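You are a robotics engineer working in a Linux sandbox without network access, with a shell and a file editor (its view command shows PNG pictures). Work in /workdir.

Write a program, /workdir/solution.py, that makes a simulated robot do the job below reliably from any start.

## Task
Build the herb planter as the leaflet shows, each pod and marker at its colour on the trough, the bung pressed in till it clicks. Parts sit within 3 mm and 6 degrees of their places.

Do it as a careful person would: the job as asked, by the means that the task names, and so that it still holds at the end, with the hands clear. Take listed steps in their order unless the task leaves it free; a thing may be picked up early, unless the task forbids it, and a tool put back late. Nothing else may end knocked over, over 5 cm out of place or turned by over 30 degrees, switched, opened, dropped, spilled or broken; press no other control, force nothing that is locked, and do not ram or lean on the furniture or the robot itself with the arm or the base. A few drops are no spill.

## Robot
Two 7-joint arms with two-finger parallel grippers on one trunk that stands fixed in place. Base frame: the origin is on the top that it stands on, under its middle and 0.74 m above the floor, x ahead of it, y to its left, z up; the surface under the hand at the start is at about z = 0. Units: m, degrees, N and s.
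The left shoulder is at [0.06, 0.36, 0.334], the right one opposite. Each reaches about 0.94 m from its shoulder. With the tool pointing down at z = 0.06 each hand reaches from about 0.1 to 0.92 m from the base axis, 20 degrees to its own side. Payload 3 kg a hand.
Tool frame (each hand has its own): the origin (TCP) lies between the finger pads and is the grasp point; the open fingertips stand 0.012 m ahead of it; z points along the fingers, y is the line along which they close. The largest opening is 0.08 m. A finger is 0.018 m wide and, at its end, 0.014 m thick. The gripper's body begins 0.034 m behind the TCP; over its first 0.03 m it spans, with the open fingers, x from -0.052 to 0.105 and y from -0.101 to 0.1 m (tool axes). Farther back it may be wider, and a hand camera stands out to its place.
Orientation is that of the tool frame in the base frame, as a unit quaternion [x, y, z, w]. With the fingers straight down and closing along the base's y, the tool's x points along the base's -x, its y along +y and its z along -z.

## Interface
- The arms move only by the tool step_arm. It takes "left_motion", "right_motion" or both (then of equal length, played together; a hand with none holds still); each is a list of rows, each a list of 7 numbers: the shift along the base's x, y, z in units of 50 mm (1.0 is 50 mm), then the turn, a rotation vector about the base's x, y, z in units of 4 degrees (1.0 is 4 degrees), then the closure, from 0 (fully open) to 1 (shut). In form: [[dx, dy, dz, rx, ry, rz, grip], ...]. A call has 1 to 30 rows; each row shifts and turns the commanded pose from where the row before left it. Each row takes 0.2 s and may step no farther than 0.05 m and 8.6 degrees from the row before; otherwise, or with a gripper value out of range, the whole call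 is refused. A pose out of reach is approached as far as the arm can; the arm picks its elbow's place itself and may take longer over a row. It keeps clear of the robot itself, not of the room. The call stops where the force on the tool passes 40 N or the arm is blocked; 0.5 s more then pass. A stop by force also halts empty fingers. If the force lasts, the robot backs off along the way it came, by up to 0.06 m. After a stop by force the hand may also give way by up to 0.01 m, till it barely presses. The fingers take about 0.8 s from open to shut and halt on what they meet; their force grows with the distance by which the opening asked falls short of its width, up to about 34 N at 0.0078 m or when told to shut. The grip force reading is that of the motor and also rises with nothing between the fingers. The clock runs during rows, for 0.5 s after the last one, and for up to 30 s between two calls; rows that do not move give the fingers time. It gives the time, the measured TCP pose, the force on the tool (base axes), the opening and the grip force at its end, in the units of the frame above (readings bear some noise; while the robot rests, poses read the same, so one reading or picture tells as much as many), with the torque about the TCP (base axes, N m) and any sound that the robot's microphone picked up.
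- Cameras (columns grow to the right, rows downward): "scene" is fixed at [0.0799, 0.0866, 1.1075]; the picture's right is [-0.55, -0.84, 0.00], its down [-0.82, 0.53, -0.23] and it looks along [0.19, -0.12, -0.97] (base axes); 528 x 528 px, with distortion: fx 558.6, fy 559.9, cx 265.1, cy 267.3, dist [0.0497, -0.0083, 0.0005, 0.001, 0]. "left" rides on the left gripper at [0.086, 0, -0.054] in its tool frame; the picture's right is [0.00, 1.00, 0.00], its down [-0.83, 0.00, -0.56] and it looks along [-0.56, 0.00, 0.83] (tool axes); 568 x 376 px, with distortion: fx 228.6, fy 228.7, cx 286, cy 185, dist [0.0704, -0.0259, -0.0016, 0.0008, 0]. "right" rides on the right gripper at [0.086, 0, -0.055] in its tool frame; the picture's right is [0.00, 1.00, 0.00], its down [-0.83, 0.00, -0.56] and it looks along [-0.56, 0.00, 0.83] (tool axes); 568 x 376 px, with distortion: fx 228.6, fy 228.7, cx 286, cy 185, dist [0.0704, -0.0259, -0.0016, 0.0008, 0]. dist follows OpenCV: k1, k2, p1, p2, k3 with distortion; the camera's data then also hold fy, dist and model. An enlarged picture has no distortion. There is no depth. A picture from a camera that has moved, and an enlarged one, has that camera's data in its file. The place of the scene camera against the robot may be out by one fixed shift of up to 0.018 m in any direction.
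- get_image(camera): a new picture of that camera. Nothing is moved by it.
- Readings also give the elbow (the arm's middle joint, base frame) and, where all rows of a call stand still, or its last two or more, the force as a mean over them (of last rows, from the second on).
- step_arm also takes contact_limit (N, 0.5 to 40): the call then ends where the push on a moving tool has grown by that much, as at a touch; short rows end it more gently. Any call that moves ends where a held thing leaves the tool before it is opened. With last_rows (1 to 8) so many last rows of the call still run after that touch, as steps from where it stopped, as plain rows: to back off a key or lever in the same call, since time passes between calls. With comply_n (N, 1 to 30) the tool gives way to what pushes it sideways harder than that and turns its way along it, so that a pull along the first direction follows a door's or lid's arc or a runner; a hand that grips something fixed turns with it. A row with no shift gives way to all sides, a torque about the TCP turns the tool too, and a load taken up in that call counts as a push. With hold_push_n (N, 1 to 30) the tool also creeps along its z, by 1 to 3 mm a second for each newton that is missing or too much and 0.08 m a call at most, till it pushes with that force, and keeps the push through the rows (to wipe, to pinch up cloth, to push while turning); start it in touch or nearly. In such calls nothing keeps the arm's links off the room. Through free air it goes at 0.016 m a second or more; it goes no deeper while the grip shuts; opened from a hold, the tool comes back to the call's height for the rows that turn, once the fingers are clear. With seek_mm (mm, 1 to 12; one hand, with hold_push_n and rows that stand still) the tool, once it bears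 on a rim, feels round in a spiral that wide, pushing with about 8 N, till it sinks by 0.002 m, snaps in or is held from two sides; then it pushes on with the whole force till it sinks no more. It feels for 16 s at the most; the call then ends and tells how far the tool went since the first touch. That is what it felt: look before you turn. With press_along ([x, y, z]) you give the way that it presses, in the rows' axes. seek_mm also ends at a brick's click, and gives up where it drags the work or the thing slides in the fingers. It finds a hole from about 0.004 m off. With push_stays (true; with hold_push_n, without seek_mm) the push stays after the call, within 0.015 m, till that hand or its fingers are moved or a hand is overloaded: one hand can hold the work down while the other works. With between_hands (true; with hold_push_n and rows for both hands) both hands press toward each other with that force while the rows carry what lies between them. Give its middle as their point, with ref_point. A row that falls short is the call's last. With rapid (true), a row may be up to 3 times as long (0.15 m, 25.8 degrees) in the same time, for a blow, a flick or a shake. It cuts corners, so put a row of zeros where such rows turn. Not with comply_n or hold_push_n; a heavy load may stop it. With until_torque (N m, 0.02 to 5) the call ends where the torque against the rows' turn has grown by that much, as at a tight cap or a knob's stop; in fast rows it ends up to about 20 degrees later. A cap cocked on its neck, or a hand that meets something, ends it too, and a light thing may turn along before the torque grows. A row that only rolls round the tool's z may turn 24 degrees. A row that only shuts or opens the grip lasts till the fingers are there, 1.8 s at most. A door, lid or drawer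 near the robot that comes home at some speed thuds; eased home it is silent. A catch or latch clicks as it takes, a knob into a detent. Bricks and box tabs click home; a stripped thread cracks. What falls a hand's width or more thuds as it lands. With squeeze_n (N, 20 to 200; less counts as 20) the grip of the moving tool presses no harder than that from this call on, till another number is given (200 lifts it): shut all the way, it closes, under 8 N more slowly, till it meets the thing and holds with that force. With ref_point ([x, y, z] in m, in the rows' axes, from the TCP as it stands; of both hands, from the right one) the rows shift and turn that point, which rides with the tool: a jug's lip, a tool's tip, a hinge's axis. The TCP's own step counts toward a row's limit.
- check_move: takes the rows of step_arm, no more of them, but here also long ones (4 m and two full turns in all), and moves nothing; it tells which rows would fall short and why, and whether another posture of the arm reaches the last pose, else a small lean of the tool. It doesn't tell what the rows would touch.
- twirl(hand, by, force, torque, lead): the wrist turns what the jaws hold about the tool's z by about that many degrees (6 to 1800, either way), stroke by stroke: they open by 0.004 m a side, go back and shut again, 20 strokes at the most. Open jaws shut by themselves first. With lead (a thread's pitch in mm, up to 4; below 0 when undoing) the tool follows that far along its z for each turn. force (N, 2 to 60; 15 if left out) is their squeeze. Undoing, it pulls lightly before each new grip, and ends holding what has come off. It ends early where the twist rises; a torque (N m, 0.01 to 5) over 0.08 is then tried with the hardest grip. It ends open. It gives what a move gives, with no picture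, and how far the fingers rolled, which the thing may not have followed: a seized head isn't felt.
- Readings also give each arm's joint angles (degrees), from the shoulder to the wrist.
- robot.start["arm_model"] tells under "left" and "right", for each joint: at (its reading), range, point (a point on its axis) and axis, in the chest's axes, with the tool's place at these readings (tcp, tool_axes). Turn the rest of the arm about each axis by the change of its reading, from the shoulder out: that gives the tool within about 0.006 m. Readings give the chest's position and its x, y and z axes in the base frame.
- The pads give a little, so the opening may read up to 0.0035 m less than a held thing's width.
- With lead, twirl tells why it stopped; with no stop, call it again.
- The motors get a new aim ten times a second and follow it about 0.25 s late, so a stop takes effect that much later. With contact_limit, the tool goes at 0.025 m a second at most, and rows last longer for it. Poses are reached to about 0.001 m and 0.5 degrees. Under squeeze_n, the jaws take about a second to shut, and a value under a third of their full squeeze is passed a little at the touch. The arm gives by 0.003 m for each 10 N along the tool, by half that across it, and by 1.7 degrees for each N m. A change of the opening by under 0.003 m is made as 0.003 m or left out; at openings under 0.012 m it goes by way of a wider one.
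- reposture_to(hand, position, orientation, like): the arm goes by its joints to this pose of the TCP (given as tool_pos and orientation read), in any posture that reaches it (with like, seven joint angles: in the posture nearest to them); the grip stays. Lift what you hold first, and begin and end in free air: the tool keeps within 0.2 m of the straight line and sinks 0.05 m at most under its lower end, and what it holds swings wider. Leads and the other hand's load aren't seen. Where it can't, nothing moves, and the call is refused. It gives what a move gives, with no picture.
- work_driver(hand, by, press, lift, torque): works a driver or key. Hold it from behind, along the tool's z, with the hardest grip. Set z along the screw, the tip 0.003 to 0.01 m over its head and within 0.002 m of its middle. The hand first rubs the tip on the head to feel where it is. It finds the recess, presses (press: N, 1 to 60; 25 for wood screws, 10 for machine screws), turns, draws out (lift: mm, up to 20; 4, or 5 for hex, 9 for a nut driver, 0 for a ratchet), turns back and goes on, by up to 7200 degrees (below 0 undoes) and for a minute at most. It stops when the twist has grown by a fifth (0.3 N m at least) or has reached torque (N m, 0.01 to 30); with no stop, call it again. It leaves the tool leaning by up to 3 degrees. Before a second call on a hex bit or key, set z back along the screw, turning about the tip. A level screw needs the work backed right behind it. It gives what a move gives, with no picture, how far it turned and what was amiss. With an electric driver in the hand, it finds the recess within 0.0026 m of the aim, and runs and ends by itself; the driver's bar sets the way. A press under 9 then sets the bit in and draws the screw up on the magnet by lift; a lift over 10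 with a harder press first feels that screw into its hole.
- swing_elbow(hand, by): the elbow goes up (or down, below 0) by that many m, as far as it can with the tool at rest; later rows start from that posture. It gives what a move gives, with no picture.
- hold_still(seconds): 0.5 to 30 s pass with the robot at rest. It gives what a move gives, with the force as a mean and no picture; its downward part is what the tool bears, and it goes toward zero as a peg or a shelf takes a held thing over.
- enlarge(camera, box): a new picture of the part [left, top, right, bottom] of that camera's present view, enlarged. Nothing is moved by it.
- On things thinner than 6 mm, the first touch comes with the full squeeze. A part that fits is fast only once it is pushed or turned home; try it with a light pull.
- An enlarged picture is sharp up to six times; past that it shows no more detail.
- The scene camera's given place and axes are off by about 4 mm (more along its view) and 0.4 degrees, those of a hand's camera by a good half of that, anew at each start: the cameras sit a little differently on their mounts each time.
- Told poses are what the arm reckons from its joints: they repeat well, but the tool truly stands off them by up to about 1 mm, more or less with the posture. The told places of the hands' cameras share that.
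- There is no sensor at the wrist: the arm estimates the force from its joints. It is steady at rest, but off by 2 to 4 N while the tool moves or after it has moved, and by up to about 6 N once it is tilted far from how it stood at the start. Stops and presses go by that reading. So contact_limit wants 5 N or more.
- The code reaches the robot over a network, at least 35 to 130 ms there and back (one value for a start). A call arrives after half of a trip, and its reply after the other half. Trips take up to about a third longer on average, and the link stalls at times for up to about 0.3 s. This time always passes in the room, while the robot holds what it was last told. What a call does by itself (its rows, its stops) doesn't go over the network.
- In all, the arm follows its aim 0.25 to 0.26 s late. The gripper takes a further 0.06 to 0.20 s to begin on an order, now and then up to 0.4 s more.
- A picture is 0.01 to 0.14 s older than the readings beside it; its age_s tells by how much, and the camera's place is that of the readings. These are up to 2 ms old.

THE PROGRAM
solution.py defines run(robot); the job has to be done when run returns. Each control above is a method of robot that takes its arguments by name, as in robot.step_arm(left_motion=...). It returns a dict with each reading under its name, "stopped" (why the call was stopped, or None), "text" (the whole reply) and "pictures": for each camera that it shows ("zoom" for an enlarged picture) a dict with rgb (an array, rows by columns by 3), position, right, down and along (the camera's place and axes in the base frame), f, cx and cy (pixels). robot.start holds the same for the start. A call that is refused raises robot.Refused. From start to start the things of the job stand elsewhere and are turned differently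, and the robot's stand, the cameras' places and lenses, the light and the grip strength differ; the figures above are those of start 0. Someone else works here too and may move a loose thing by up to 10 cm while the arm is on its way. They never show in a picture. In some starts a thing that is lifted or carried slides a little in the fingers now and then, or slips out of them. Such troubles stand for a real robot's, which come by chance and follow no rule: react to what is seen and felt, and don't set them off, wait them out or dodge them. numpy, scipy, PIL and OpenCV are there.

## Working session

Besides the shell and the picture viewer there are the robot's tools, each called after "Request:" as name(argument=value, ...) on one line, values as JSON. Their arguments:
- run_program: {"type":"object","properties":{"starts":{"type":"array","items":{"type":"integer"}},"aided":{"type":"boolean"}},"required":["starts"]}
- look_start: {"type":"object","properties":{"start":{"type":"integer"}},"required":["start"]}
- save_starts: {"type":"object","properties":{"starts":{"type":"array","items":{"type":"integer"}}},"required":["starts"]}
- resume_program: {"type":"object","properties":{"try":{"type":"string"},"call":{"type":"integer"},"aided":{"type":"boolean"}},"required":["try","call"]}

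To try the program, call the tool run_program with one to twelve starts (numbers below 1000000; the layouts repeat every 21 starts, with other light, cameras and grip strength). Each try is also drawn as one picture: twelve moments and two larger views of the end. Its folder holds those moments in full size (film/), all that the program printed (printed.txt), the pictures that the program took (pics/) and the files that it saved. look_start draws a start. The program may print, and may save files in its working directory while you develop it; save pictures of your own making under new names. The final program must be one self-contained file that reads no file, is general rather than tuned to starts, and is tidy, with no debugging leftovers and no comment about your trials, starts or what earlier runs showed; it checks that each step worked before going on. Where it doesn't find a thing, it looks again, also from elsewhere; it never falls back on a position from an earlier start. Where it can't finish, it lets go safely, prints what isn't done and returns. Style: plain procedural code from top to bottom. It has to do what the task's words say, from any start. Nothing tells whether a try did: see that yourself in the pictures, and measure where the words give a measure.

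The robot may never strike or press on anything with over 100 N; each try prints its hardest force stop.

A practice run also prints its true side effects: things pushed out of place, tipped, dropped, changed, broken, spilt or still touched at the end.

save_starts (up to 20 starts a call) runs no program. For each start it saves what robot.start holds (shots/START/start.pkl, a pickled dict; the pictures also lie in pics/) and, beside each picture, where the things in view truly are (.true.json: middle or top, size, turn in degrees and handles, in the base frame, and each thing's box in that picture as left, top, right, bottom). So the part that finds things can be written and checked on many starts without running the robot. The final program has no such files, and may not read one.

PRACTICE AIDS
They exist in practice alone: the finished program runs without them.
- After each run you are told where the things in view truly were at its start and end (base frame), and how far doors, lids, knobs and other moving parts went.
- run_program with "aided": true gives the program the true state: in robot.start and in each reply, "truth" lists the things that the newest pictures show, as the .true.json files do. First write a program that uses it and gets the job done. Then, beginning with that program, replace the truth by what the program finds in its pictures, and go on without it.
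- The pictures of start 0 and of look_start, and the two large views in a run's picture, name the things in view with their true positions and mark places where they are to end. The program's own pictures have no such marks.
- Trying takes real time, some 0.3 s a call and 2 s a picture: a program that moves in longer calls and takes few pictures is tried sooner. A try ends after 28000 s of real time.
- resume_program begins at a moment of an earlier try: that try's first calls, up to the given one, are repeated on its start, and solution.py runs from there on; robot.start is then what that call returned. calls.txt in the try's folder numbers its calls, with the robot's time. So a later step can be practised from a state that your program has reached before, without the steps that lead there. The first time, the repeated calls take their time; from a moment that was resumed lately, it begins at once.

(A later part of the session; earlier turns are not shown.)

```bash
cd /workdir && cat src/30_kin.py src/32_clear.py src/40_move.py
```

```text
# ---------------------------------------------------------------- the arms' kinematics

HANDS = ('left', 'right')
OTHER = {'left': 'right', 'right': 'left'}
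SHOULDER = {'left': np.array([60.0, 360.0, 334.0]), 'right': np.array([60.0, -360.0, 334.0])}
SIGNS = {'left': np.array([-1, 1, -1, 1, -1, 1, -1]), 'right': np.ones(7)}
JOINT_LOW = np.array([-164.0, -99, -164, 6, -164, -33, -209])
JOINT_HIGH = np.array([164.0, 99, 164, 174, 164, 179, 119])
REST = np.array([30.0, -25, -80, 110, 0, 105, -30])
FOLDED = np.array([0.0, -30, 0, 115, 0, 95, -30])
UPPER_ARM = np.array([82.5, 0, 316])
FOREARM = np.array([-82.5, 0, 384])
WRIST_TO_TCP = np.array([-88, 0, 207.1])


def link_frames(hand, joints):
    """Poses of the shoulder, upper arm, elbow, forearm, wrist and tool."""
    q = np.moveaxis(np.asarray(joints, float) * SIGNS[hand], -1, 0)
    shoulder = frame(SHOULDER[hand], rot(2, q[0]))
    upper = shoulder @ frame(axes=rot(1, q[1]) @ rot(2, q[2]))
    elbow = upper @ frame(UPPER_ARM, rot(1, q[3]))
    fore = elbow @ frame(FOREARM, rot(2, q[4]))
    wrist = fore @ frame(axes=rot(1, q[5]))
    return [shoulder, upper, elbow, fore, wrist, wrist @ frame(WRIST_TO_TCP, rot(2, q[6]))]


def tool_at(hand, joints):
    return link_frames(hand, joints)[-1]


def joint_room(joints):
    return np.minimum(joints - JOINT_LOW, JOINT_HIGH - joints).min(-1)


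def postures(hand, pose, last=np.arange(-201.0, 112, 4)):
    """All postures within the joints' ranges that give a tool pose, for these angles of the last joint."""
    q7 = np.asarray(last, float) * SIGNS[hand][6]
    axes = pose[:3, :3] @ rot(2, -q7)
    back = SHOULDER[hand] - (pose[:3, 3] - axes @ WRIST_TO_TCP)
    a, b = np.linalg.norm(UPPER_ARM), np.linalg.norm(FOREARM)
    bend = ((back ** 2).sum(1) - a * a - b * b) / (2 * a * b)
    q4 = np.degrees(np.arccos(np.clip(bend, -1, 1))) + angle(UPPER_ARM, FOREARM)
    in_elbow = -rot(1, -q4) @ UPPER_ARM - FOREARM
    in_wrist = np.einsum('nji,nj->ni', axes, back)
    sine = -in_wrist[:, 1] / in_elbow[:, 0]
    valid = (np.abs(bend) < 1) & (np.abs(sine) < 1)
    found = []
    first = np.degrees(np.arcsin(np.clip(sine, -1, 1)))
    for q5 in (first, wrapped(180 - first)):
        q6 = np.degrees(np.arctan2(np.cos(np.radians(q5)) * in_elbow[:, 0], in_elbow[:, 2])
                        - np.arctan2(in_wrist[:, 0], in_wrist[:, 2]))
        m = axes @ rot(1, -q6) @ rot(2, -q5) @ rot(1, -q4)
        for side in (1, -1):
            q1 = np.degrees(np.arctan2(side * m[:, 1, 2], side * m[:, 0, 2]))
            q2 = side * np.degrees(np.arccos(np.clip(m[:, 2, 2], -1, 1)))
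            q3 = np.degrees(np.arctan2(side * m[:, 2, 1], -side * m[:, 2, 0]))
            found.append(np.stack([q1, q2, q3, q4, q5, wrapped(q6), q7], 1)[valid] * SIGNS[hand])
    found = np.concatenate(found)
    return found[joint_room(found) > 0]


def follow(hand, joints, poses):
    """The postures that small joint steps lead to along some tool poses, or None where they can't."""
    q, track = np.array(joints, float), []
    for pose in poses:
        for _ in range(12):
            tools = tool_at(hand, q + np.vstack([np.zeros(7), np.eye(7) * 0.01]))
            miss = np.concatenate([pose[:3, 3] - tools[0, :3, 3], 4 * turn_between(tools[0], pose)])
            if np.linalg.norm(miss) < 0.3:
                break
            spin = tools[1:, :3, :3] @ tools[0, :3, :3].T
            rates = 100 * np.hstack([tools[1:, :3, 3] - tools[0, :3, 3], 4 * np.degrees(spin[:, [2, 0, 1], [1, 2, 0]])])
            free = np.clip(np.minimum(q - JOINT_LOW, JOINT_HIGH - q) / 10, 0.05, 1)[:, None] * rates
            step = free @ np.linalg.solve(rates.T @ free + 0.01 * np.eye(6), miss)
            q = q + step * min(1, 12 / np.abs(step).max())
        else:
            return None
        if joint_room(q) < 1.5:
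            return None
        track.append(q)
    return np.array(track)
# ---------------------------------------------------------------- keeping clear

# Balls (x, y, z, radius) that fill the links, in the frames of link_frames.
LINK_BALLS = [
    [(0, 0, -190, 62), (0, 0, -130, 62), (0, -35, -65, 62), (0, -65, 0, 64), (0, 0, 0, 64), (0, 65, 0, 64)],
    [(0, 35, 65, 62), (0, 0, 125, 62), (0, 0, 185, 62), (20, 0, 240, 62), (55, 35, 285, 58), (82, 55, 316, 60)],
    [(0, -55, 0, 60), (-40, -35, 40, 58), (-82, 0, 100, 60), (-82, 0, 160, 60)],
    [(0, 45, -180, 48), (0, 80, -130, 35), (0, 88, -80, 38), (0, 82, 0, 52), (0, 30, 0, 54)],
    [(0, 0, 0, 52), (-44, 0, 0, 48), (-88, 0, -35, 48), (-88, 0, 10, 48), (-88, 0, 55, 46)],
    [(0, 0, -135, 46), (0, -65, -125, 26), (0, 60, -112, 14), (0, 88, -105, 16)],
]
BALL_LINK = np.concatenate([[link] * len(balls) for link, balls in enumerate(LINK_BALLS)])
BALL_RADII = np.concatenate(LINK_BALLS)[:, 3]
PALM_BALLS = np.array(
    [(x, y, -42, 8) for x in (-12, 0, 12) for y in np.linspace(-92, 92, 19)]
    + [(0, y, z, 21) for z in (-60, -82) for y in np.linspace(-81, 81, 11)]
    + [(x, y, -50, 6) for x in (-47, -36) for y in (-11, 0, 11)]
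    + [(-41, y, z, 14) for y in (-5, 5) for z in (-62, -76)]
    + [(92, -8, -66, 20), (92, 8, -66, 20), (35, 0, -90, 9), (50, 0, -84, 9), (65, 0, -78, 9)], float)
FINGER_BALLS = np.array(
    [(x, y, 9, 3) for x in (-4, 0, 4) for y in (3, 7, 11.5)]
    + [(x, y, z, 3) for x in (-6.5, 0, 6.5) for y in (3, 11.5) for z in (6, 0, -5)]
    + [(x, y, z, 4) for x in (-7, 0, 7) for y, z in ((15, -12), (21, -20), (22, -28))]
    + [(x, y, z, 4) for x in (-7, 7) for y, z in ((12, -13), (17, -24))], float)
HULL_BALLS = np.array([(0, y, z, 25) for z in (-57, -84) for y in np.linspace(-78, 78, 5)]
                      + [(92, 0, -66, 28), (-41, 0, -64, 22)] + [(0, y, z, 12) for y in (-30, 30) for z in (2, -22)], float)


def finger_balls(opening):
    one = FINGER_BALLS + [0, opening / 2, 0, 0]
    return np.vstack([one, one * [1, -1, 1, 1]])


def ball_gap(solids, poses, balls, cap=40):
    """For each pose, the room between the balls that ride on it and the solids."""
    gaps = distance(solids, carry(poses, balls[:, :3]), cap + balls[:, 3].max()) - balls[:, 3]
    return np.minimum(gaps.min(-1), cap)


def arm_balls(hand, joints):
    frames = link_frames(hand, joints)
    centres = [carry(at, np.array(balls, float)[:, :3]) for at, balls in zip(frames, LINK_BALLS)]
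    return np.concatenate(centres, -2), frames[-1]


def pair_gap(centres, radii, others, other_radii):
    apart = np.linalg.norm(centres[..., :, None, :] - others[..., None, :, :], axis=-1)
    return (apart - radii[:, None] - other_radii).min((-1, -2))


def self_gap(hand, joints, other_joints, load=None):
    """For each posture, the room between the arm and the rest of the robot, less what the robot insists on."""
    centres, tools = arm_balls(hand, joints)
    others, other_tool = arm_balls(OTHER[hand], other_joints)
    others = np.vstack([others, carry(other_tool, HULL_BALLS[:, :3])])
    other_radii = np.concatenate([BALL_RADII, HULL_BALLS[:, 3] + 25])
    hull = HULL_BALLS if load is None else np.vstack([HULL_BALLS, load[::max(1, len(load) // 24)]])
    ends = np.concatenate([centres[:, BALL_LINK > 2], carry(tools, hull[:, :3])], 1)
    end_radii = np.concatenate([BALL_RADII[BALL_LINK > 2], hull[:, 3]])
    middle = (BALL_LINK == 1) | (BALL_LINK == 2)
    trunk = np.arange(len(BALL_LINK)) < 8
    return np.min([(distance(BODY, ends, 140) - end_radii).min(-1) - 4, pair_gap(ends, end_radii, others, other_radii),
                   pair_gap(centres[:, middle], BALL_RADII[middle], others, other_radii) - 15,
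                   pair_gap(ends, end_radii, centres[:, trunk], BALL_RADII[trunk])], 0) - 12


def arm_gap(hand, joints, solids, other_joints, load=None):
    """For each posture, the room between the arm's links and some solids or the rest of the robot."""
    moving = BALL_LINK > 0
    gap = (distance(solids, arm_balls(hand, joints)[0][:, moving], 110) - BALL_RADII[moving]).min(-1)
    return np.minimum(gap, self_gap(hand, joints, other_joints, load))


def posture_cost(hand, joints):
    """Low for a natural posture: elbow up, wrist not flipped, joints away from their ends."""
    elbow = link_frames(hand, joints)[2][..., 2, 3]
    room = np.minimum(joints - JOINT_LOW, JOINT_HIGH - joints)
    return ((np.maximum(0, 20 - room) ** 2).sum(-1) / 40 + np.maximum(0, 640 - elbow) / 30
            + np.abs(joints[..., [0, 2, 4]]).sum(-1) / 60 + np.maximum(0, 22 - joints[..., 3] + 30) / 3)


def joint_line(start, end):
    count = int(np.abs(end - start).sum() / 2.5) + 2
    return start + np.linspace(0, 1, count)[:, None] * (end - start)


def line_is_free(hand, start, end, scene, margin):
    """Whether the arm, with its hand and load, passes from one posture to another with this margin."""
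    joints = joint_line(start, end)
    tools = tool_at(hand, joints)
    if ball_gap(scene['solids'], tools, scene['balls']).min() < margin:
        return False
    return arm_gap(hand, joints[::2], scene['solids'], scene['other'], scene['load']).min() >= margin


def joint_route(hand, start, end, scene):
    """Postures to pass through from start to end, or None."""
    ends = np.array([start, end])
    room = min(ball_gap(scene['solids'], tool_at(hand, ends), scene['balls']).min(),
               arm_gap(hand, ends, scene['solids'], scene['other'], scene['load']).min())
    margin = min(14, room - 3)
    if line_is_free(hand, start, end, scene, margin):
        return [end]
    tools = tool_at(hand, ends)
    for rise in (30, 70, 120, 180):
        height = tools[:, 2, 3].max() + rise
        tracks = [follow(hand, q, [shifted(tool, UP * (height - tool[2, 3]) * k / 4) for k in range(1, 5)])
                  for q, tool in zip(ends, tools)]
        stops = [track[-1] for track in tracks if track is not None]
        for middle in [[stop] for stop in stops] + [stops]:
            route = [start] + middle + [end]
            if all(line_is_free(hand, a, b, scene, margin) for a, b in zip(route, route[1:])):
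                return route[1:]
    folded = [np.concatenate([q[:1], FOLDED[1:6], q[6:]]) for q in ends]
    for middle in ([(folded[0] + folded[1]) / 2], folded[:1], folded[1:], folded):
        route = [start] + middle + [end]
        if all(line_is_free(hand, a, b, scene, margin) for a, b in zip(route, route[1:])):
            return route[1:]
    chance = np.random.default_rng(0)
    trees = [[[start]], [[end]]]
    for attempt in range(300):
        tree, far_tree = trees[attempt % 2], trees[1 - attempt % 2]
        aim = start + chance.random() * (end - start) + chance.normal(0, 15 + attempt / 6, 7)
        aim = np.clip(aim, JOINT_LOW + 8, JOINT_HIGH - 8)
        branch = min(tree, key=lambda path: np.abs(path[-1] - aim).sum())
        if tool_at(hand, aim)[2, 3] > 700 or not line_is_free(hand, branch[-1], aim, scene, margin):
            continue
        tree.append(branch + [aim])
        for path in sorted(far_tree, key=lambda path: np.abs(path[-1] - aim).sum())[:3]:
            if line_is_free(hand, aim, path[-1], scene, margin):
                route = tree[-1] + path[::-1]
                return (route if attempt % 2 == 0 else route[::-1])[1:]
    return None
# ---------------------------------------------------------------- moving

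def note(reply):
    if 'left_tool_pos' in reply:
        now['readings'] = reply
        now['seen tool'] = {}
    return reply


def reading(hand, name):
    return np.array(now['readings'][hand + '_' + name], float)


def joints_of(hand):
    return reading(hand, 'joint angles')


def opening_of(hand):
    return 1000 * float(reading(hand, 'opening'))


def tool_of(hand):
    """The tool's pose; a picture taken since the last move tells it more finely than the readings."""
    if hand in now['seen tool']:
        return now['seen tool'][hand]
    return frame(1000 * reading(hand, 'tool_pos') + now['tool offset'][hand],
                 Rotation.from_quat(reading(hand, 'orientation')).as_matrix())


def aim_of(hand):
    """The commanded pose, round which the tool scatters by some tenths of a mm and up to half a degree."""
    return shifted(now['aim'][hand], now['tool offset'][hand])


def play(hand, rows, **options):
    """Runs rows of shifts (mm) and turns (degrees) and keeps track of the commanded pose; gives the reason for a stop."""
    rows = np.array(rows, float)
    rows[:, :3] = np.diff(rows[:, :3].cumsum(0).round(1), axis=0, prepend=0)
    for batch in np.split(rows, range(30, len(rows), 30)):
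        motion = [[*(row[:3] / 50).tolist(), *(row[3:] / 4).tolist(), now['closure'][hand]] for row in batch]
        stopped = note(now['robot'].step_arm(**{hand + '_motion': motion}, **options))['stopped']
        path = [now['aim'][hand]]
        for step in np.repeat(batch / 8, 8, axis=0):
            path.append(frame(path[-1][:3, 3] + step[:3], turn(step[3:]) @ path[-1][:3, :3]))
        reached = shifted(tool_of(hand), -now['tool offset'][hand])
        nearest = min(path, key=lambda pose: np.linalg.norm((pose - reached)[:3, 3]))
        astray = np.linalg.norm((nearest - reached)[:3, 3]) > 2 or 'measured' in (stopped or '') or 'hold_push_n' in options
        now['aim'][hand] = reached if astray else nearest if stopped else path[-1]
        if stopped:
            return stopped
    return None


def rows_to(start, end, stride):
    step = np.concatenate([end[:3, 3] - start[:3, 3], turn_between(start, end)])
    count = int(np.ceil(max(1, np.linalg.norm(step[:3]) / stride, np.linalg.norm(step[3:]) / 5)))
    return [step / count] * count


def set_jaws(hand, opening, **options):
    now['closure'][hand] = float(np.clip(1 - opening / 80, 0, 1))
    return play(hand, [np.zeros(6)] * (5 if opening else 7), **options)


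def scene_for(hand, opening=None, other=None):
    """What a moving arm has to reckon with."""
    part = now['held'][hand]
    load = None if part is None else load_balls(part['kind'], part['in hand'])
    balls = [PALM_BALLS, finger_balls(opening_of(hand) if opening is None else opening)]
    return {'solids': solids_around(part) + [LAYER], 'load': load, 'other': joints_of(OTHER[hand]) if other is None else other,
            'balls': np.vstack(balls + ([] if load is None else [load]))}


def glide(hand, tools):
    """Takes the tool through some poses by rows; tells whether it got to the last."""
    stops = [now['aim'][hand], *tools]
    play(hand, [row for start, end in zip(stops, stops[1:]) for row in rows_to(start, end, 30)] + [np.zeros(6)] * 2)
    return np.linalg.norm((tool_of(hand) - tools[-1])[:3, 3]) < 5


def swing(hand, joints):
    """Goes to a posture by the joints, in legs short enough for the tool to stay near a straight line. Where the
    robot refuses that, the tool takes the same way by rows."""
    start = joints_of(hand)
    tools = tool_at(hand, joint_line(start, joints))
    places, pose = tools[:, :3, 3], tools[-1]
    chord = places[0] + np.linspace(0, 1, len(places))[:, None] * (places[-1] - places[0])
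    if np.linalg.norm(places - chord, axis=1).max() > 150 or places[:, 2].min() < places[[0, -1], 2].min() - 30:
        return swing(hand, (start + joints) / 2) and swing(hand, joints)
    try:
        reply = note(now['robot'].reposture_to(hand=hand, position=(pose[:3, 3] / 1000).tolist(), like=joints.tolist(),
                                               orientation=Rotation.from_matrix(pose[:3, :3]).as_quat().tolist()))
        now['aim'][hand] = shifted(tool_of(hand), -now['tool offset'][hand]) if reply['stopped'] else pose
        return not reply['stopped']
    except now['robot'].Refused:
        return glide(hand, tools[::-3][::-1])


def miss_cost(hand, joints):
    """High for postures that put the hand about where it has failed before."""
    marks = np.array([(0, 0, -150), (60, 0, 0)])
    places = carry(tool_at(hand, joints), marks)
    return sum(25 * (np.linalg.norm(places - carry(tool, marks), axis=-1).max(-1) < 32) for tool in now['missed'][hand])


def travel(hand, joints):
    """Goes to a posture through free air; the other arm makes way where it has to."""
    if np.abs(joints - joints_of(hand)).max() < 1:
        return True
    scene = scene_for(hand)
    in_the_way = self_gap(hand, joint_line(joints_of(hand), joints)[::2], scene['other'], scene['load']).min() < 90
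    if in_the_way and joints is not REST and np.abs(scene['other'] - REST).max() > 10:
        travel(OTHER[hand], REST)
        scene = scene_for(hand)
    route = joint_route(hand, joints_of(hand), joints, scene)
    if route is not None and all(swing(hand, stop) for stop in route):
        return True
    now['missed'][hand].append(tool_at(hand, joints))
    return False


def best_posture(hand, poses, costs=None):
    """The handiest free posture that gives one of these tool poses, or None."""
    scene = scene_for(hand, other=REST)
    poses = np.array(poses)
    costs = np.zeros(len(poses)) if costs is None else np.array(costs, float)
    free = ball_gap(scene['solids'], poses, scene['balls']) > 17
    options = [(postures(hand, pose, np.arange(-197.0, 108, 8)), cost) for pose, cost in zip(poses[free], costs[free])]
    if not options:
        return None
    joints = np.concatenate([found for found, _ in options])
    costs = np.concatenate([np.full(len(found), cost) for found, cost in options])
    costs = costs + posture_cost(hand, joints) + miss_cost(hand, joints) + np.abs(joints - joints_of(hand)).max(-1) / 60
    joints = joints[np.argsort(costs)][:400]
    joints = joints[joint_room(joints) > 4]
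    if not len(joints):
        return None
    joints = joints[arm_gap(hand, joints, scene['solids'], REST, scene['load']) > 17]
    return joints[0] if len(joints) else None
```

```bash
cd /workdir && cat src/70_plan.py src/75_survey.py
```

```text
# ---------------------------------------------------------------- choosing how to hold a part

# For each kind: the point between the pads, the width there, how far ahead of the TCP it lies, and a cost.
GRIPS = {
    'plate': [((x, 0, 8), 23.2, 6, 0) for x in (-33, 33)],
    'basket': [((0, 0, 51), 52, 9.5, 0), ((0, 0, 35), 41, 4, 4)],
    'pod': [((0, 0, 57), 34.6, 8.5, 0), ((0, 0, 48), 34.6, 4, 3)],
    'dome': [((0, 0, 48), 16, 7, 0), ((0, 0, 22), 59, 4, 5)],
    'marker': [((0, 0, 36), 34, 3, 0), ((0, 0, 42), 3.9, 9, 9)],
    'bung': [((0, 0, 15), 27.5, 6, 0)],
    'tube': [((0, 0, 74), 19.6, 3, 0)],
    'float': [((0, 0, 93), 12.5, 5, 0)],
    'post': [((0, 0, 145), 14, 3, 0), ((0, 0, 100), 14, 5, 1)],
    'bar': [((x, 0, 6.5), 32, 6, 0) for x in (-120, 120)],
}
SPARE_OPENING = 10.0
THIN = 6.0
STEEPEST = 61.0
HEIGHTS = np.array([0, 6, 14, 25, 40, 55, 70, 85, 100, 120, 145, 175, 210.0])


def turns_of(kind):
    """The turns about its axis after which a part is the same as before."""
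    return frame(axes=rot(2, np.arange(0, 360, 15) if is_round(kind) else [0]))


def own_gap(kind, tools, opening):
    """The room between the hand, at some poses in a part's frame, and that part. Fingers go into the plate's holes."""
    return ball_gap(solids_of(kind), tools, PALM_BALLS if kind == 'plate' else np.vstack([PALM_BALLS, finger_balls(opening)]), 3)


@lru_cache(None)
def holds_of(kind):
    """The ways to hold a part: the tool's pose in the part's frame, the width and a cost."""
    holds = []
    tilts = {'plate': [0], 'bar': [0, -10, 10, -20, 20]}.get(kind, np.arange(-180, 180, 7.5))
    for point, width, depth, cost in GRIPS[family(kind)]:
        for spin in [0] if is_round(kind) else [0, 180] if kind == 'bar' or width < THIN else [90, 270]:
            for tilt in tilts:
                for side, ahead in [(side, ahead) for side in (0, -5, 5) for ahead in {depth, (depth + 11) / 2, 11}]:
                    axes = rot(2, spin) @ rot(1, tilt) @ DOWN
                    tool = frame(point - axes @ [side, 0, ahead], axes)
                    blind = kind == 'bar' and point[0] * axes[0, 0] < 0
                    if not blind and own_gap(kind, tool, width + 7) > 2:
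                        holds.append({'tool': tool, 'width': width, 'cost': cost + abs(side) / 2.5 + (ahead - depth) / 2})
    return holds


def lean_cost(tools):
    """Low for a hand that points down and closes level; infinite where it leans too far."""
    lean, slope = angle(tools[..., :3, 2], -UP), np.abs(90 - angle(tools[..., :3, 1], UP))
    return np.where((lean < STEEPEST) & (slope < 27), lean / 10 + (lean / 35) ** 2 + slope / 4, np.inf)


def approaches(part, poses, hold, opening, costs, watch):
    """The free ways of the hand down to a part in one of these poses, with the points to watch in view. Each is a
    cost, the part's pose, and the tool's poses at the part and above it."""
    kind, solids = part['kind'], solids_around(part)
    balls = np.vstack([PALM_BALLS, finger_balls(opening)])
    wanted = np.where(balls[:, 2] < -33, 12, np.where(balls[:, 2] > 5, 1.5, 4.5))
    loaded = np.vstack([balls, load_balls(kind, inverse(hold['tool']))])
    costs = costs + lean_cost(poses @ hold['tool'])
    poses, costs = poses[costs < np.inf], costs[costs < np.inf]
    free = ball_gap(solids, poses @ hold['tool'], balls, 3) > 0.4 if len(poses) else []
    found = []
    for pose, cost in zip(poses[free], costs[free]):
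        tool = pose @ hold['tool']
        path = np.array([shifted(tool, height * unit(UP - tool[2, 1] * tool[:3, 1])) for height in HEIGHTS])
        gaps = distance(solids, carry(path, loaded[:, :3]), 45) - loaded[:, 3]
        above = (gaps.min(1) > 17) & ((carry(path, loaded[:, :3])[..., 2] - loaded[:, 3]).min(1) > 94)
        above &= own_gap(kind, inverse(pose) @ path, opening) >= 3
        above &= HEIGHTS >= 40
        top = above.argmax()
        gaps = gaps[:top + 1, :len(balls)].min(0)
        if not above.any() or (gaps < wanted / 5).any() or own_gap(kind, inverse(pose) @ path, opening).min() < 0.2:
            continue
        unseen = hidden(solids, (path[3] @ MOUNT['left'])[:3, 3], carry(pose, watch)).mean()
        found.append((cost + 10 * np.maximum(0, 1 - gaps / wanted).max() ** 2 + 4 * unseen, pose, tool, path[top]))
    return found


def stance(hand, part, ways, near):
    """Of some ways down to a part, the one that an arm takes best from a posture; None if it can take none."""
    options = [(way, postures(hand, way[3], np.arange(-197.0, 108, 6))) for way in ways]
    options = [(way, joints) for way, found in options for joints in found[joint_room(found) > 6]]
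    if not options:
        return None
    joints = np.array([joints for _, joints in options])
    costs = [way[0] for way, _ in options] + posture_cost(hand, joints) + miss_cost(hand, joints) + np.abs(joints - near).max(1) / 70
    order = np.argsort(costs)[:150]
    solids, best = solids_around(part), None
    for k in order[arm_gap(hand, joints[order], solids, REST) > 13][:16]:
        if best and costs[k] >= best['cost']:
            break
        _, pose, tool, top = options[k][0]
        track = follow(hand, joints[k], [shifted(top, (tool - top)[:3, 3] * share) for share in (1 / 3, 2 / 3, 1)])
        if track is not None and arm_gap(hand, track, solids, REST).min() > 10:
            cost = costs[k] + max(0, posture_cost(hand, track[-1]) - posture_cost(hand, joints[k]))
            cost += max(0, 35 - self_gap(hand, track, REST).min()) / 5
            if best is None or cost < best['cost']:
                best = {'cost': cost, 'pose': pose, 'tool': tool, 'top': top, 'joints': joints[k]}
    return best


def ways_to_take(part, hold):
    poses = part['pose'] @ turns_of(part['kind'])
    return approaches(part, poses, hold, hold['width'] + SPARE_OPENING, np.zeros(len(poses)), surface_of(part['kind'])[::37])


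def ways_to_put(part, hold, goal):
    """Where the fingers would be in the way at its seat, a part may be let go just short of it."""
    opening = hold['width'] + (SPARE_OPENING if hold['width'] > THIN else 0.6)
    for short in [short for short in (0, 2.5, 6) if short == 0 or (goal['step'] and short < depth_of(part['kind']) / 3)]:
        ways = approaches(part, shifted(goal['poses'], short * UP), hold, opening, goal['costs'] + 1.5 * short, goal['watch'])
        if len(ways) > len(goal['poses']) // 8:
            break
    return ways


def plan_move(part, goal):
    """The best hand, hold and stance for taking a part so that it can be put at its goal; None if there is none."""
    starts = part['pose'] @ turns_of(part['kind'])
    holds = holds_of(part['kind'])
    bounds = [hold['cost'] + lean_cost(starts @ hold['tool']).min() + lean_cost(goal['poses'] @ hold['tool']).min() for hold in holds]
    plans = []
    for k in np.argsort(bounds):
        if bounds[k] == np.inf or len(plans) > 5 or (plans and bounds[k] + 7 > min(plan['cost'] for plan in plans)):
            break
        takes = ways_to_take(part, holds[k])
        puts = takes and ways_to_put(part, holds[k], goal)
        for hand in HANDS if puts else []:
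            take = stance(hand, part, takes, joints_of(hand))
            put = take and stance(hand, part, puts, take['joints'])
            if put:
                plans.append(dict(take, hand=hand, hold=holds[k], goal=goal, cost=holds[k]['cost'] + take['cost'] + put['cost']))
    return min(plans, key=lambda plan: plan['cost'], default=None)


def seat_pose(step):
    return now['trough'] @ frame([*step['place'], SEAT_HEIGHTS[family(step['kind'])][0]])


def seat_goal(part, step):
    """A part's seat on the trough as a goal. Flat parts keep the way they face, where they can."""
    kind, around = part['kind'], np.radians(np.arange(0, 360, 30))
    watch = np.stack([14 * np.cos(around), 14 * np.sin(around), np.full(12, depth_of(kind) + 2)], 1)
    poses = seat_pose(step) @ (turns_of(kind) if is_round(kind) else frame(axes=rot(2, [0, 180])))
    costs = 6.0 * (poses[:, :3, 0] @ part['pose'][:3, 0] < -0.5) * (not is_round(kind))
    return {'step': step, 'poses': poses, 'costs': costs, 'watch': watch}


def free_spots(part, count):
    """Places on the mat or the table, well away from other things, where a part can be set down."""
    spots = [(u, v, MAT_TOP) for u in range(-360, 341, 20) for v in range(-100, 121, 20)]
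    spots = carry(now['mat'], spots + [(u, v, 0) for u in range(-200, 321, 20) for v in (-185, -205)])
    room = distance(BODY + now['fixtures'][1:] + things_around(part), spots + 15 * UP, 110)
    merit = room - np.linalg.norm(spots - part['pose'][:3, 3], axis=1) / 12 - np.maximum(0, 260 - spots[:, 0]) / 5
    merit[room < span_of(part['kind']) / 2 + 15] = -np.inf
    chosen = []
    while len(chosen) < count and merit.max() > -np.inf:
        chosen.append(spots[merit.argmax()])
        merit[np.linalg.norm(spots - chosen[-1], axis=1) < 70] = -np.inf
    return chosen


def spot_goal(part, tilt):
    """Free spots as a goal, with a part resting there at a tilt or so near it that it settles."""
    kind, poses, costs = part['kind'], [], []
    for rank, spot in enumerate(free_spots(part, 3)):
        for off in (0, 10) if tilt == 0 else (0, -10, 10):
            for spin in (90, 270) if is_round(kind) and tilt + off else (0,):
                poses += [resting(kind, tilt + off, yaw, spot) @ frame(axes=rot(2, spin)) for yaw in range(0, 360, 30)]
                costs += [rank + abs(off) / 4] * 12
    return {'step': None, 'poses': np.array(poses).reshape(-1, 4, 4), 'costs': np.array(costs), 'watch': middle_of(kind)[None]}
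# ---------------------------------------------------------------- looking round

# The hand, the point that it looks at (in the mat's frame), and the bearing, slant and distance of its view.
VIEWPOINTS = [('left', (0, 20, 40), 0, 42, 340), ('left', (-60, 0, 40), -90, 12, 400), ('left', (-200, -30, 40), 180, 15, 390),
              ('right', (250, 0, 40), 0, 25, 400), ('right', (290, 0, 40), 70, 8, 420), ('right', (40, 0, 40), 100, 30, 380),
              ('right', (230, -20, 40), 180, 15, 400)]
MORE_VIEWPOINTS = [('right', (0, -50, 30), 15, 45, 300), ('right', (150, -170, 0), -150, 10, 340), ('left', (-280, 0, 30), 20, 25, 360),
                   ('left', (-120, -160, 0), 160, 10, 340), ('right', (400, 30, 0), -40, 20, 380), ('left', (0, 110, 30), -90, 0, 330)]
SEARCH_ORDER = ['plate', 'bar', 'post', 'float', 'tube', 'pod', 'marker', 'bung', 'dome', 'basket']


def views_from(hand, target, bearing, slant, reach):
    return wide_views(hand) if aim_camera(hand, np.array(target, float), bearing, slant, reach) else []


def views_over_mat(hand, target, *sight):
    return views_from(hand, carry(now['mat'], target), *sight)


def lost_parts():
    return [part for part in now['parts'] if part['pose'] is None]


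def locate_lost(views, floors=(0, MAT_TOP)):
    for kind in sorted(dict.fromkeys(part['kind'] for part in lost_parts()), key=lambda kind: SEARCH_ORDER.index(family(kind))):
        locate(views, [part for part in lost_parts() if part['kind'] == kind], floors)


def sight_trough():
    """Looks down on the table from high up until the trough is seen; gives the views."""
    views = []
    for hand, target, bearing in (('left', (330, -90, 30), 0), ('left', (330, 60, 30), -60), ('right', (330, -240, 30), 60)):
        views += views_from(hand, target, bearing, 5, 470)
        trough = find_trough(views) if views else None
        if trough is not None:
            return views, trough
    return views, None


def survey():
    """Finds the trough, the leaflet and the parts, and gives the order of the herbs' labels; None if that fails."""
    views, trough = sight_trough()
    if trough is None:
        return None
    now['mat'] = trough
    for viewpoint in VIEWPOINTS:
        views += views_over_mat(*viewpoint)
    now['mat'] = now['trough'] = calibrate(views, trough)
    balance_colours(views, now['trough'])
    fixtures = placed(now['mat'], GROUND + HOLDERS) + [find_leaflet(views)]
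    for viewpoint in MORE_VIEWPOINTS + [None]:
        now['fixtures'] = fixtures
        locate_lost(views)
        herbs = read_labels(views)
        if viewpoint is None or (herbs and not lost_parts()):
            return herbs
        now['fixtures'] = fixtures + UNSEEN[:2]
        views += views_over_mat(*viewpoint)


def search(part):
    """Looks for a lost part: round the place where it was last seen, then everywhere."""
    spot = np.array([*part['last seen'][:2], 30])
    hand = 'left' if spot[1] > now['mat'][1, 3] else 'right'
    inward = -90 if hand == 'left' else 90
    sights = [(hand, spot, inward, 5, 340), (hand, spot, 0, 25, 340), (hand, spot, 180, 15, 340), (OTHER[hand], spot, -inward, 15, 380)]
    sights += [(hand, carry(now['mat'], target), *sight) for hand, target, *sight in VIEWPOINTS + MORE_VIEWPOINTS]
    views, part['sought'] = [], True
    for count, sight in enumerate(sights, 1):
        views += views_from(*sight)
        if count in (2, 4, 8, 11, len(sights)) and views:
            locate_lost(views)
            if part['pose'] is None:
                locate_lost(views, (14, TOP, SEAT_HEIGHTS['dome'][0]))
            if part['pose'] is not None:
                return True
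    return False
```

```bash
cd /workdir && cat src/80_handle.py src/90_run.py
```

```text
# ---------------------------------------------------------------- taking and placing

GENTLE_GRIP, FIRM_GRIP = 20, 200
TOUCH = 7
BUNG_PUSH = 30


def box_of(part):
    return carry(part['pose'], corners_of(part['kind']))


def lose(part, why):
    part.update({'last seen': carry(part['pose'], middle_of(part['kind'])), 'pose': None, 'seat': None, 'sought': False})
    raise Setback('the %s %s' % (part['kind'], why))


def go_to(hand, joints):
    if not travel(hand, joints):
        raise Setback('the %s arm found no free way' % hand)
    play(hand, [np.zeros(6)])


def come_down(hand, tool, way, height):
    """Lines the tool up with a pose where it is, then comes down along a way to a height over it, slowly at the end.
    Gives how far above that height it has ended, as after a touch."""
    start = aim_of(hand)
    above = max(height, (start[:3, 3] - tool[:3, 3]) @ way)
    stops = [start] + [shifted(tool, way * level) for level in (above, min(above, max(height, 7)), height)]
    rows = [row for one, two, stride in zip(stops, stops[1:], (5, 4.5, 1.5)) for row in rows_to(one, two, stride)]
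    play(hand, rows + [np.zeros(6)], contact_limit=TOUCH + 2)
    miss = (tool_of(hand) - stops[-1])[:3, 3]
    if np.linalg.norm(miss) > 3.2:
        now['missed'][hand].append(start)
        raise Setback('the %s hand was held up on its way down' % hand)
    return miss @ way


def rise(hand):
    """Takes a hand, with what it holds, straight up until it is clear of everything."""
    scene = scene_for(hand)
    tools = np.array([shifted(tool_of(hand), height * UP) for height in range(0, 260, 10)])
    clear = ball_gap(scene['solids'], tools, scene['balls']) > 19
    if not clear[0]:
        top = tools[clear.argmax() if clear.any() else 12]
        slow = shifted(tools[0], UP * min(18, top[2, 3] - tools[0][2, 3]))
        play(hand, rows_to(tools[0], slow, 6) + rows_to(slow, top, 15) + [np.zeros(6)])


def refit(views, part, spreads):
    """Corrects a loose part's pose from close views; if the last one does not show it there, it counts as lost."""
    score, pose = stood_up(views, part, *rated(views, part, part['pose'], spreads))
    if min(score, rated(views[-1:], part, pose, [[0.5] * 6])[0]) < 0.8 * LIKELY:
        lose(part, 'is not where it was')
    part['pose'] = levelled(part['kind'], pose)


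def take(part, plan):
    """Looks at a part from above, then from nearer, grips it and lifts it."""
    hand, hold, kind = plan['hand'], plan['hold'], part['kind']
    set_jaws(hand, hold['width'] + SPARE_OPENING)
    go_to(hand, plan['joints'])
    pose, way, views = plan['pose'], unit((plan['top'] - plan['tool'])[:3, 3]), []
    for height, spreads in ((24, [[6, 6, 2, 5, 5, 8], [2, 2, 1.5, 4, 4, 3]]), (0, [[1.5, 1.5, 1.5, 3, 3, 2]])):
        views.append(close_up(hand, box_of(part), 6 + height / 2))
        refit(views, part, spreads)
        pose = frame(part['pose'][:3, 3], tip_onto(pose[:3, 2], part['pose'][:3, 2]) @ pose[:3, :3]) if is_round(kind) else part['pose']
        tool = pose @ hold['tool']
        balls = np.vstack([PALM_BALLS, finger_balls(opening_of(hand))])
        if np.linalg.norm((tool - plan['tool'])[:3, 3]) > 12 or ball_gap(solids_around(part), tool, balls) < -1:
            raise Setback('the %s has to be taken another way' % kind)
        if come_down(hand, tool, way, height) > 0.8 and not height:
            play(hand, [np.append(0.8 * way, np.zeros(3)), np.zeros(6)])
    set_jaws(hand, 0, squeeze_n=FIRM_GRIP if kind in ('plate', 'bar', 'post', 'bung') else GENTLE_GRIP)
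    if not -4 < opening_of(hand) - hold['width'] < 2:
        set_jaws(hand, max(opening_of(hand), hold['width']) + SPARE_OPENING)
        now['missed'][hand].append(plan['top'])
        raise Setback('the fingers did not close on the %s' % kind)
    in_hand = inverse(tool_of(hand)) @ pose
    in_hand[1, 3] -= carry(in_hand, hold['tool'][:3, 3])[1]
    part.update({'in hand': in_hand, 'gripped': in_hand, 'width': opening_of(hand), 'seat': None})
    now['held'][hand] = part
    rise(hand)
    check_held(hand)


def check_held(hand):
    part = now['held'][hand]
    part['pose'] = tool_of(hand) @ part['in hand']
    if opening_of(hand) < min(part['width'] / 2, part['width'] - 8) or (opening_of(hand) < part['width'] - 2 and part['width'] < 16):
        now['held'][hand] = None
        lose(part, 'has slipped out of the fingers')


def look_in_hand(hand, views):
    """Measures how the part sits in the fingers: as it was gripped, unless the pictures show that it has slid."""
    part, tool = now['held'][hand], tool_of(hand)
    fits = []
    for spreads in ([[0.8, 0.6, 0.8, 0.6, 0.5, 0.6]], [[5, 1, 7, 2, 12, 3], [1.5, 0.6, 1.5, 1, 3, 1]]):
        pose = tool @ part['gripped']
        for spread in spreads:
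            pose, score, _ = fit(views, part['kind'], pose, spread, [], tool, 0.15)
        fits.append((score, pose))
    slid = fits[1][0] > 1.12 * fits[0][0]
    score, part['pose'] = fits[int(slid)]
    part['in hand'] = inverse(tool) @ part['pose']
    if slid:
        part['gripped'] = part['in hand']
    return score


def look_at_trough(views, part):
    """Measures the trough's pose in close views round a part; gives how it has changed."""
    hiders = [solid for other in now['parts'] if other['pose'] is not None
              for solid in placed(other['pose'], solids_of(other['kind']))]
    pose, score = now['trough'], 0
    pivot = frame([*part['pose'][:2, 3], TOP], pose[:3, :3])
    for spread in ([3, 3, 1, 0.1, 0.1, 1], [0.7, 0.7, 0.7, 0.1, 0.1, 0.3]):
        pose, score, _ = fit(views, 'trough', pose, spread, hiders, pivot, 0.15)
    if score < 0.2:
        raise Setback('the trough is not where it was')
    change = pose @ inverse(now['trough'])
    set_trough(pose)
    return change


def seated(family_name):
    return [part for part in now['parts'] if family(part['kind']) == family_name and part['seat'] is not None]


def sink(hand, place):
    """Takes the TCP over a place, then down to it until it touches, slowly at both ends; gives how far short it is."""
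    start = aim_of(hand)
    over = frame([*place[:2], start[2, 3]], start[:3, :3])
    way = max(0, start[2, 3] - place[2] + 1.5)
    stops = [shifted(over, -UP * depth) for depth in (0, min(9, way), max(min(9, way), way - 6), way)]
    rows = rows_to(start, over, 2)
    for upper, lower, stride in zip(stops, stops[1:], (1, 3.5, 1)):
        rows += rows_to(upper, lower, stride)
    play(hand, rows + [np.zeros(6)], contact_limit=TOUCH)
    return tool_of(hand)[2, 3] - place[2]


def let_go(hand):
    part = now['held'][hand]
    part['pose'] = levelled(part['kind'], tool_of(hand) @ part['in hand'])
    set_jaws(hand, part['width'] + (SPARE_OPENING if part['width'] > THIN else 4.5))
    now['held'][hand] = None
    rise(hand)


def line_up(hand, pose, step):
    """Looks at the held part and its seat, comes down to just over the rim, and looks again until the part stands
    square over it. Gives the part's pose at the seat as it is seen from there."""
    part = now['held'][hand]
    kind = part['kind']
    depth = depth_of(kind) if step else 0
    for look in range(4):
        check_held(hand)
        views = [close_up(hand, box_of(part))]
        if step:
            views.append(close_up(hand, carry(pose, [(x, y, depth + z) for x in (-30, 30) for y in (-30, 30) for z in (0, 20)])))
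        look_in_hand(hand, views)
        if step:
            pose = look_at_trough(views, part) @ pose
        if is_round(kind):
            pose = frame(pose[:3, 3], tip_onto(part['pose'][:3, 2], pose[:3, 2]) @ part['pose'][:3, :3])
        askew = np.linalg.norm(turn_between(part['pose'], pose))
        if look and askew < 0.3 + 0.15 * look and np.linalg.norm((pose - part['pose'])[:2, 3]) < 2:
            break
        come_down(hand, pose @ inverse(part['in hand']), UP, depth + 5)
    return pose


def put(hand, goal):
    """Carries the held part over its goal, lines it up, and lowers it until it sits."""
    part, step = now['held'][hand], goal['step']
    kind = part['kind']
    hold = {'tool': inverse(part['in hand']), 'width': part['width']}
    chosen = stance(hand, part, ways_to_put(part, hold, goal), joints_of(hand))
    if chosen is None:
        raise Setback('the %s cannot be put there as it is held' % kind)
    go_to(hand, chosen['joints'])
    short = chosen['pose'][2, 3] - seat_pose(step)[2, 3] if step else 0
    pose = line_up(hand, shifted(chosen['pose'], -short * UP), step)
    place = pose[:3, 3] - tool_of(hand)[:3, :3] @ part['in hand'][:3, 3]
    allowed = np.inf if step is None else depth_of(kind) - 2.5 if kind == 'bung' else short + 2
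    left = sink(hand, place)
    if left > allowed:
        play(hand, [np.zeros(6)] * 3, hold_push_n=10, seek_mm=3, press_along=[0, 0, -1])
        left = sink(hand, np.append(aim_of(hand)[:2, 3], place[2]))
    check_held(hand)
    if left > allowed:
        raise Setback('the %s stuck %.0f mm short of its seat' % (kind, left))
    let_go(hand)
    if step:
        part.update(pose=levelled(kind, pose), seat=step)


def press_home(hand, part):
    """Presses the bung with the shut fingertips until it clicks."""
    hold = {'tool': frame([0, 0, corners_of('bung')[-1, 2] + depth_of('bung') + 14], DOWN), 'width': -SPARE_OPENING}
    chosen = stance(hand, part, ways_to_take(part, hold), joints_of(hand))
    if chosen is None:
        raise Setback('the bung cannot be reached')
    set_jaws(hand, 0, squeeze_n=GENTLE_GRIP)
    go_to(hand, chosen['joints'])
    come_down(hand, chosen['tool'], UP, 3)
    sink(hand, chosen['tool'][:3, 3] - UP * (depth_of('bung') + 2))
    play(hand, [np.zeros(6)] * 12, hold_push_n=BUNG_PUSH, press_along=[0, 0, -1])
    rise(hand)


def confirm(hand, part):
    """Checks in a picture that a part sits at its seat."""
    views = [close_up(hand, box_of(part), 25)]
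    look_at_trough(views, part)
    pose, score, seen = fit(views, part['kind'], part['pose'], [1.5, 1.5, 1.5, 2, 2, 1], solids_around(part))
    return score, pose
# ---------------------------------------------------------------- the job

def steps_for(herbs):
    """The leaflet's steps in their order: the kind of part and its place on the trough."""
    pots = [(k * PITCH, 8) for k in (-1, 0, 1)]
    steps = ([('plate', (0, 8))] + [('basket', pot) for pot in pots] + [(herb + ' pod', pot) for herb, pot in zip(herbs, pots)]
             + [('dome', pot) for pot in pots] + [(herb + ' marker', (pot[0], -39)) for herb, pot in zip(herbs, pots)]
             + [('bung', (-121, -30)), ('tube', (121, -30)), ('float', (121, -30)), ('post', (148, 8)), ('post', (-148, 8)),
                ('bar', (0, 8))])
    return [{'kind': kind, 'place': place} for kind, place in steps]


def choose(step):
    """The part for a step and the plan for moving it: to its seat, or else to a spot where it lies better."""
    for part in lost_parts():
        if not part['sought']:
            search(part)
    parts = [part for part in now['parts'] if part['kind'] == step['kind'] and part['seat'] is None]
    if all(part['pose'] is None for part in parts) and not search(parts[0]):
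        raise Setback('the %s is nowhere to be seen' % step['kind'])
    parts = sorted((part for part in parts if part['pose'] is not None), key=lambda part: -part['pose'][0, 3])
    plans = []
    for part in parts:
        if not any(plan and plan['cost'] < 12 for plan, _ in plans):
            plans.append((plan_move(part, seat_goal(part, step)), part))
    for tilt in RESTS[family(step['kind'])][family(step['kind']) == 'marker':] if not any(plan for plan, _ in plans) else []:
        plans = [(plan_move(part, spot_goal(part, tilt)), part) for part in parts if tilt < tilt_of(part['pose']) + 12]
        if any(plan for plan, _ in plans):
            break
    plans = [(plan, part) for plan, part in plans if plan]
    if not plans:
        raise Setback('no way was found to take the %s' % step['kind'])
    return min(plans, key=lambda entry: entry[0]['cost'])


def try_step(step):
    """One go at a step; tells whether its part now sits at its seat."""
    hand = next((hand for hand in HANDS if now['held'][hand]), None)
    if hand:
        part = now['held'][hand]
        goal = seat_goal(part, step)
    else:
        plan, part = choose(step)
        hand, goal = plan['hand'], plan['goal']
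        take(part, plan)
    put(hand, goal)
    if goal['step'] is None:
        return False
    if part['kind'] == 'bung':
        press_home(hand, part)
    confirm(hand, part)
    return True


def do_step(step):
    for _ in range(6):
        try:
            if try_step(step):
                return True
        except Setback as setback:
            print('Trying again: %s.' % setback)
            for hand in HANDS:
                rise(hand)
    return False


def build(steps):
    for number, step in enumerate(steps):
        if not do_step(step):
            return steps[number:]
    return []


def finish(left):
    if left:
        print('Not done:', left)
    for hand in HANDS:
        travel(hand, REST)


def begin(robot):
    now.clear()
    now.update({'robot': robot, 'trough': None, 'fixtures': UNSEEN, 'lens': robot.start['pictures'],
                'missed': {hand: [] for hand in HANDS}})
    for name, first in (('closure', 0), ('held', None), ('camera fix', np.eye(4)),
                        ('tool offset', np.zeros(3)), ('colour cast', np.zeros(2))):
        now[name] = dict.fromkeys(HANDS, first)
    now['parts'] = [{'kind': step['kind'], 'pose': None, 'seat': None, 'sought': True, 'last seen': np.array([330.0, -90, 0])}
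                    for step in steps_for(HERBS)]
    note(robot.start)
    now['aim'] = {hand: tool_of(hand) for hand in HANDS}


def run(robot):
    begin(robot)
    travel('right', REST)
    herbs = survey()
    if herbs is None:
        print('Nothing is built: the trough or its labels could not be made out.')
        return
    finish(build(steps_for(herbs)))
```

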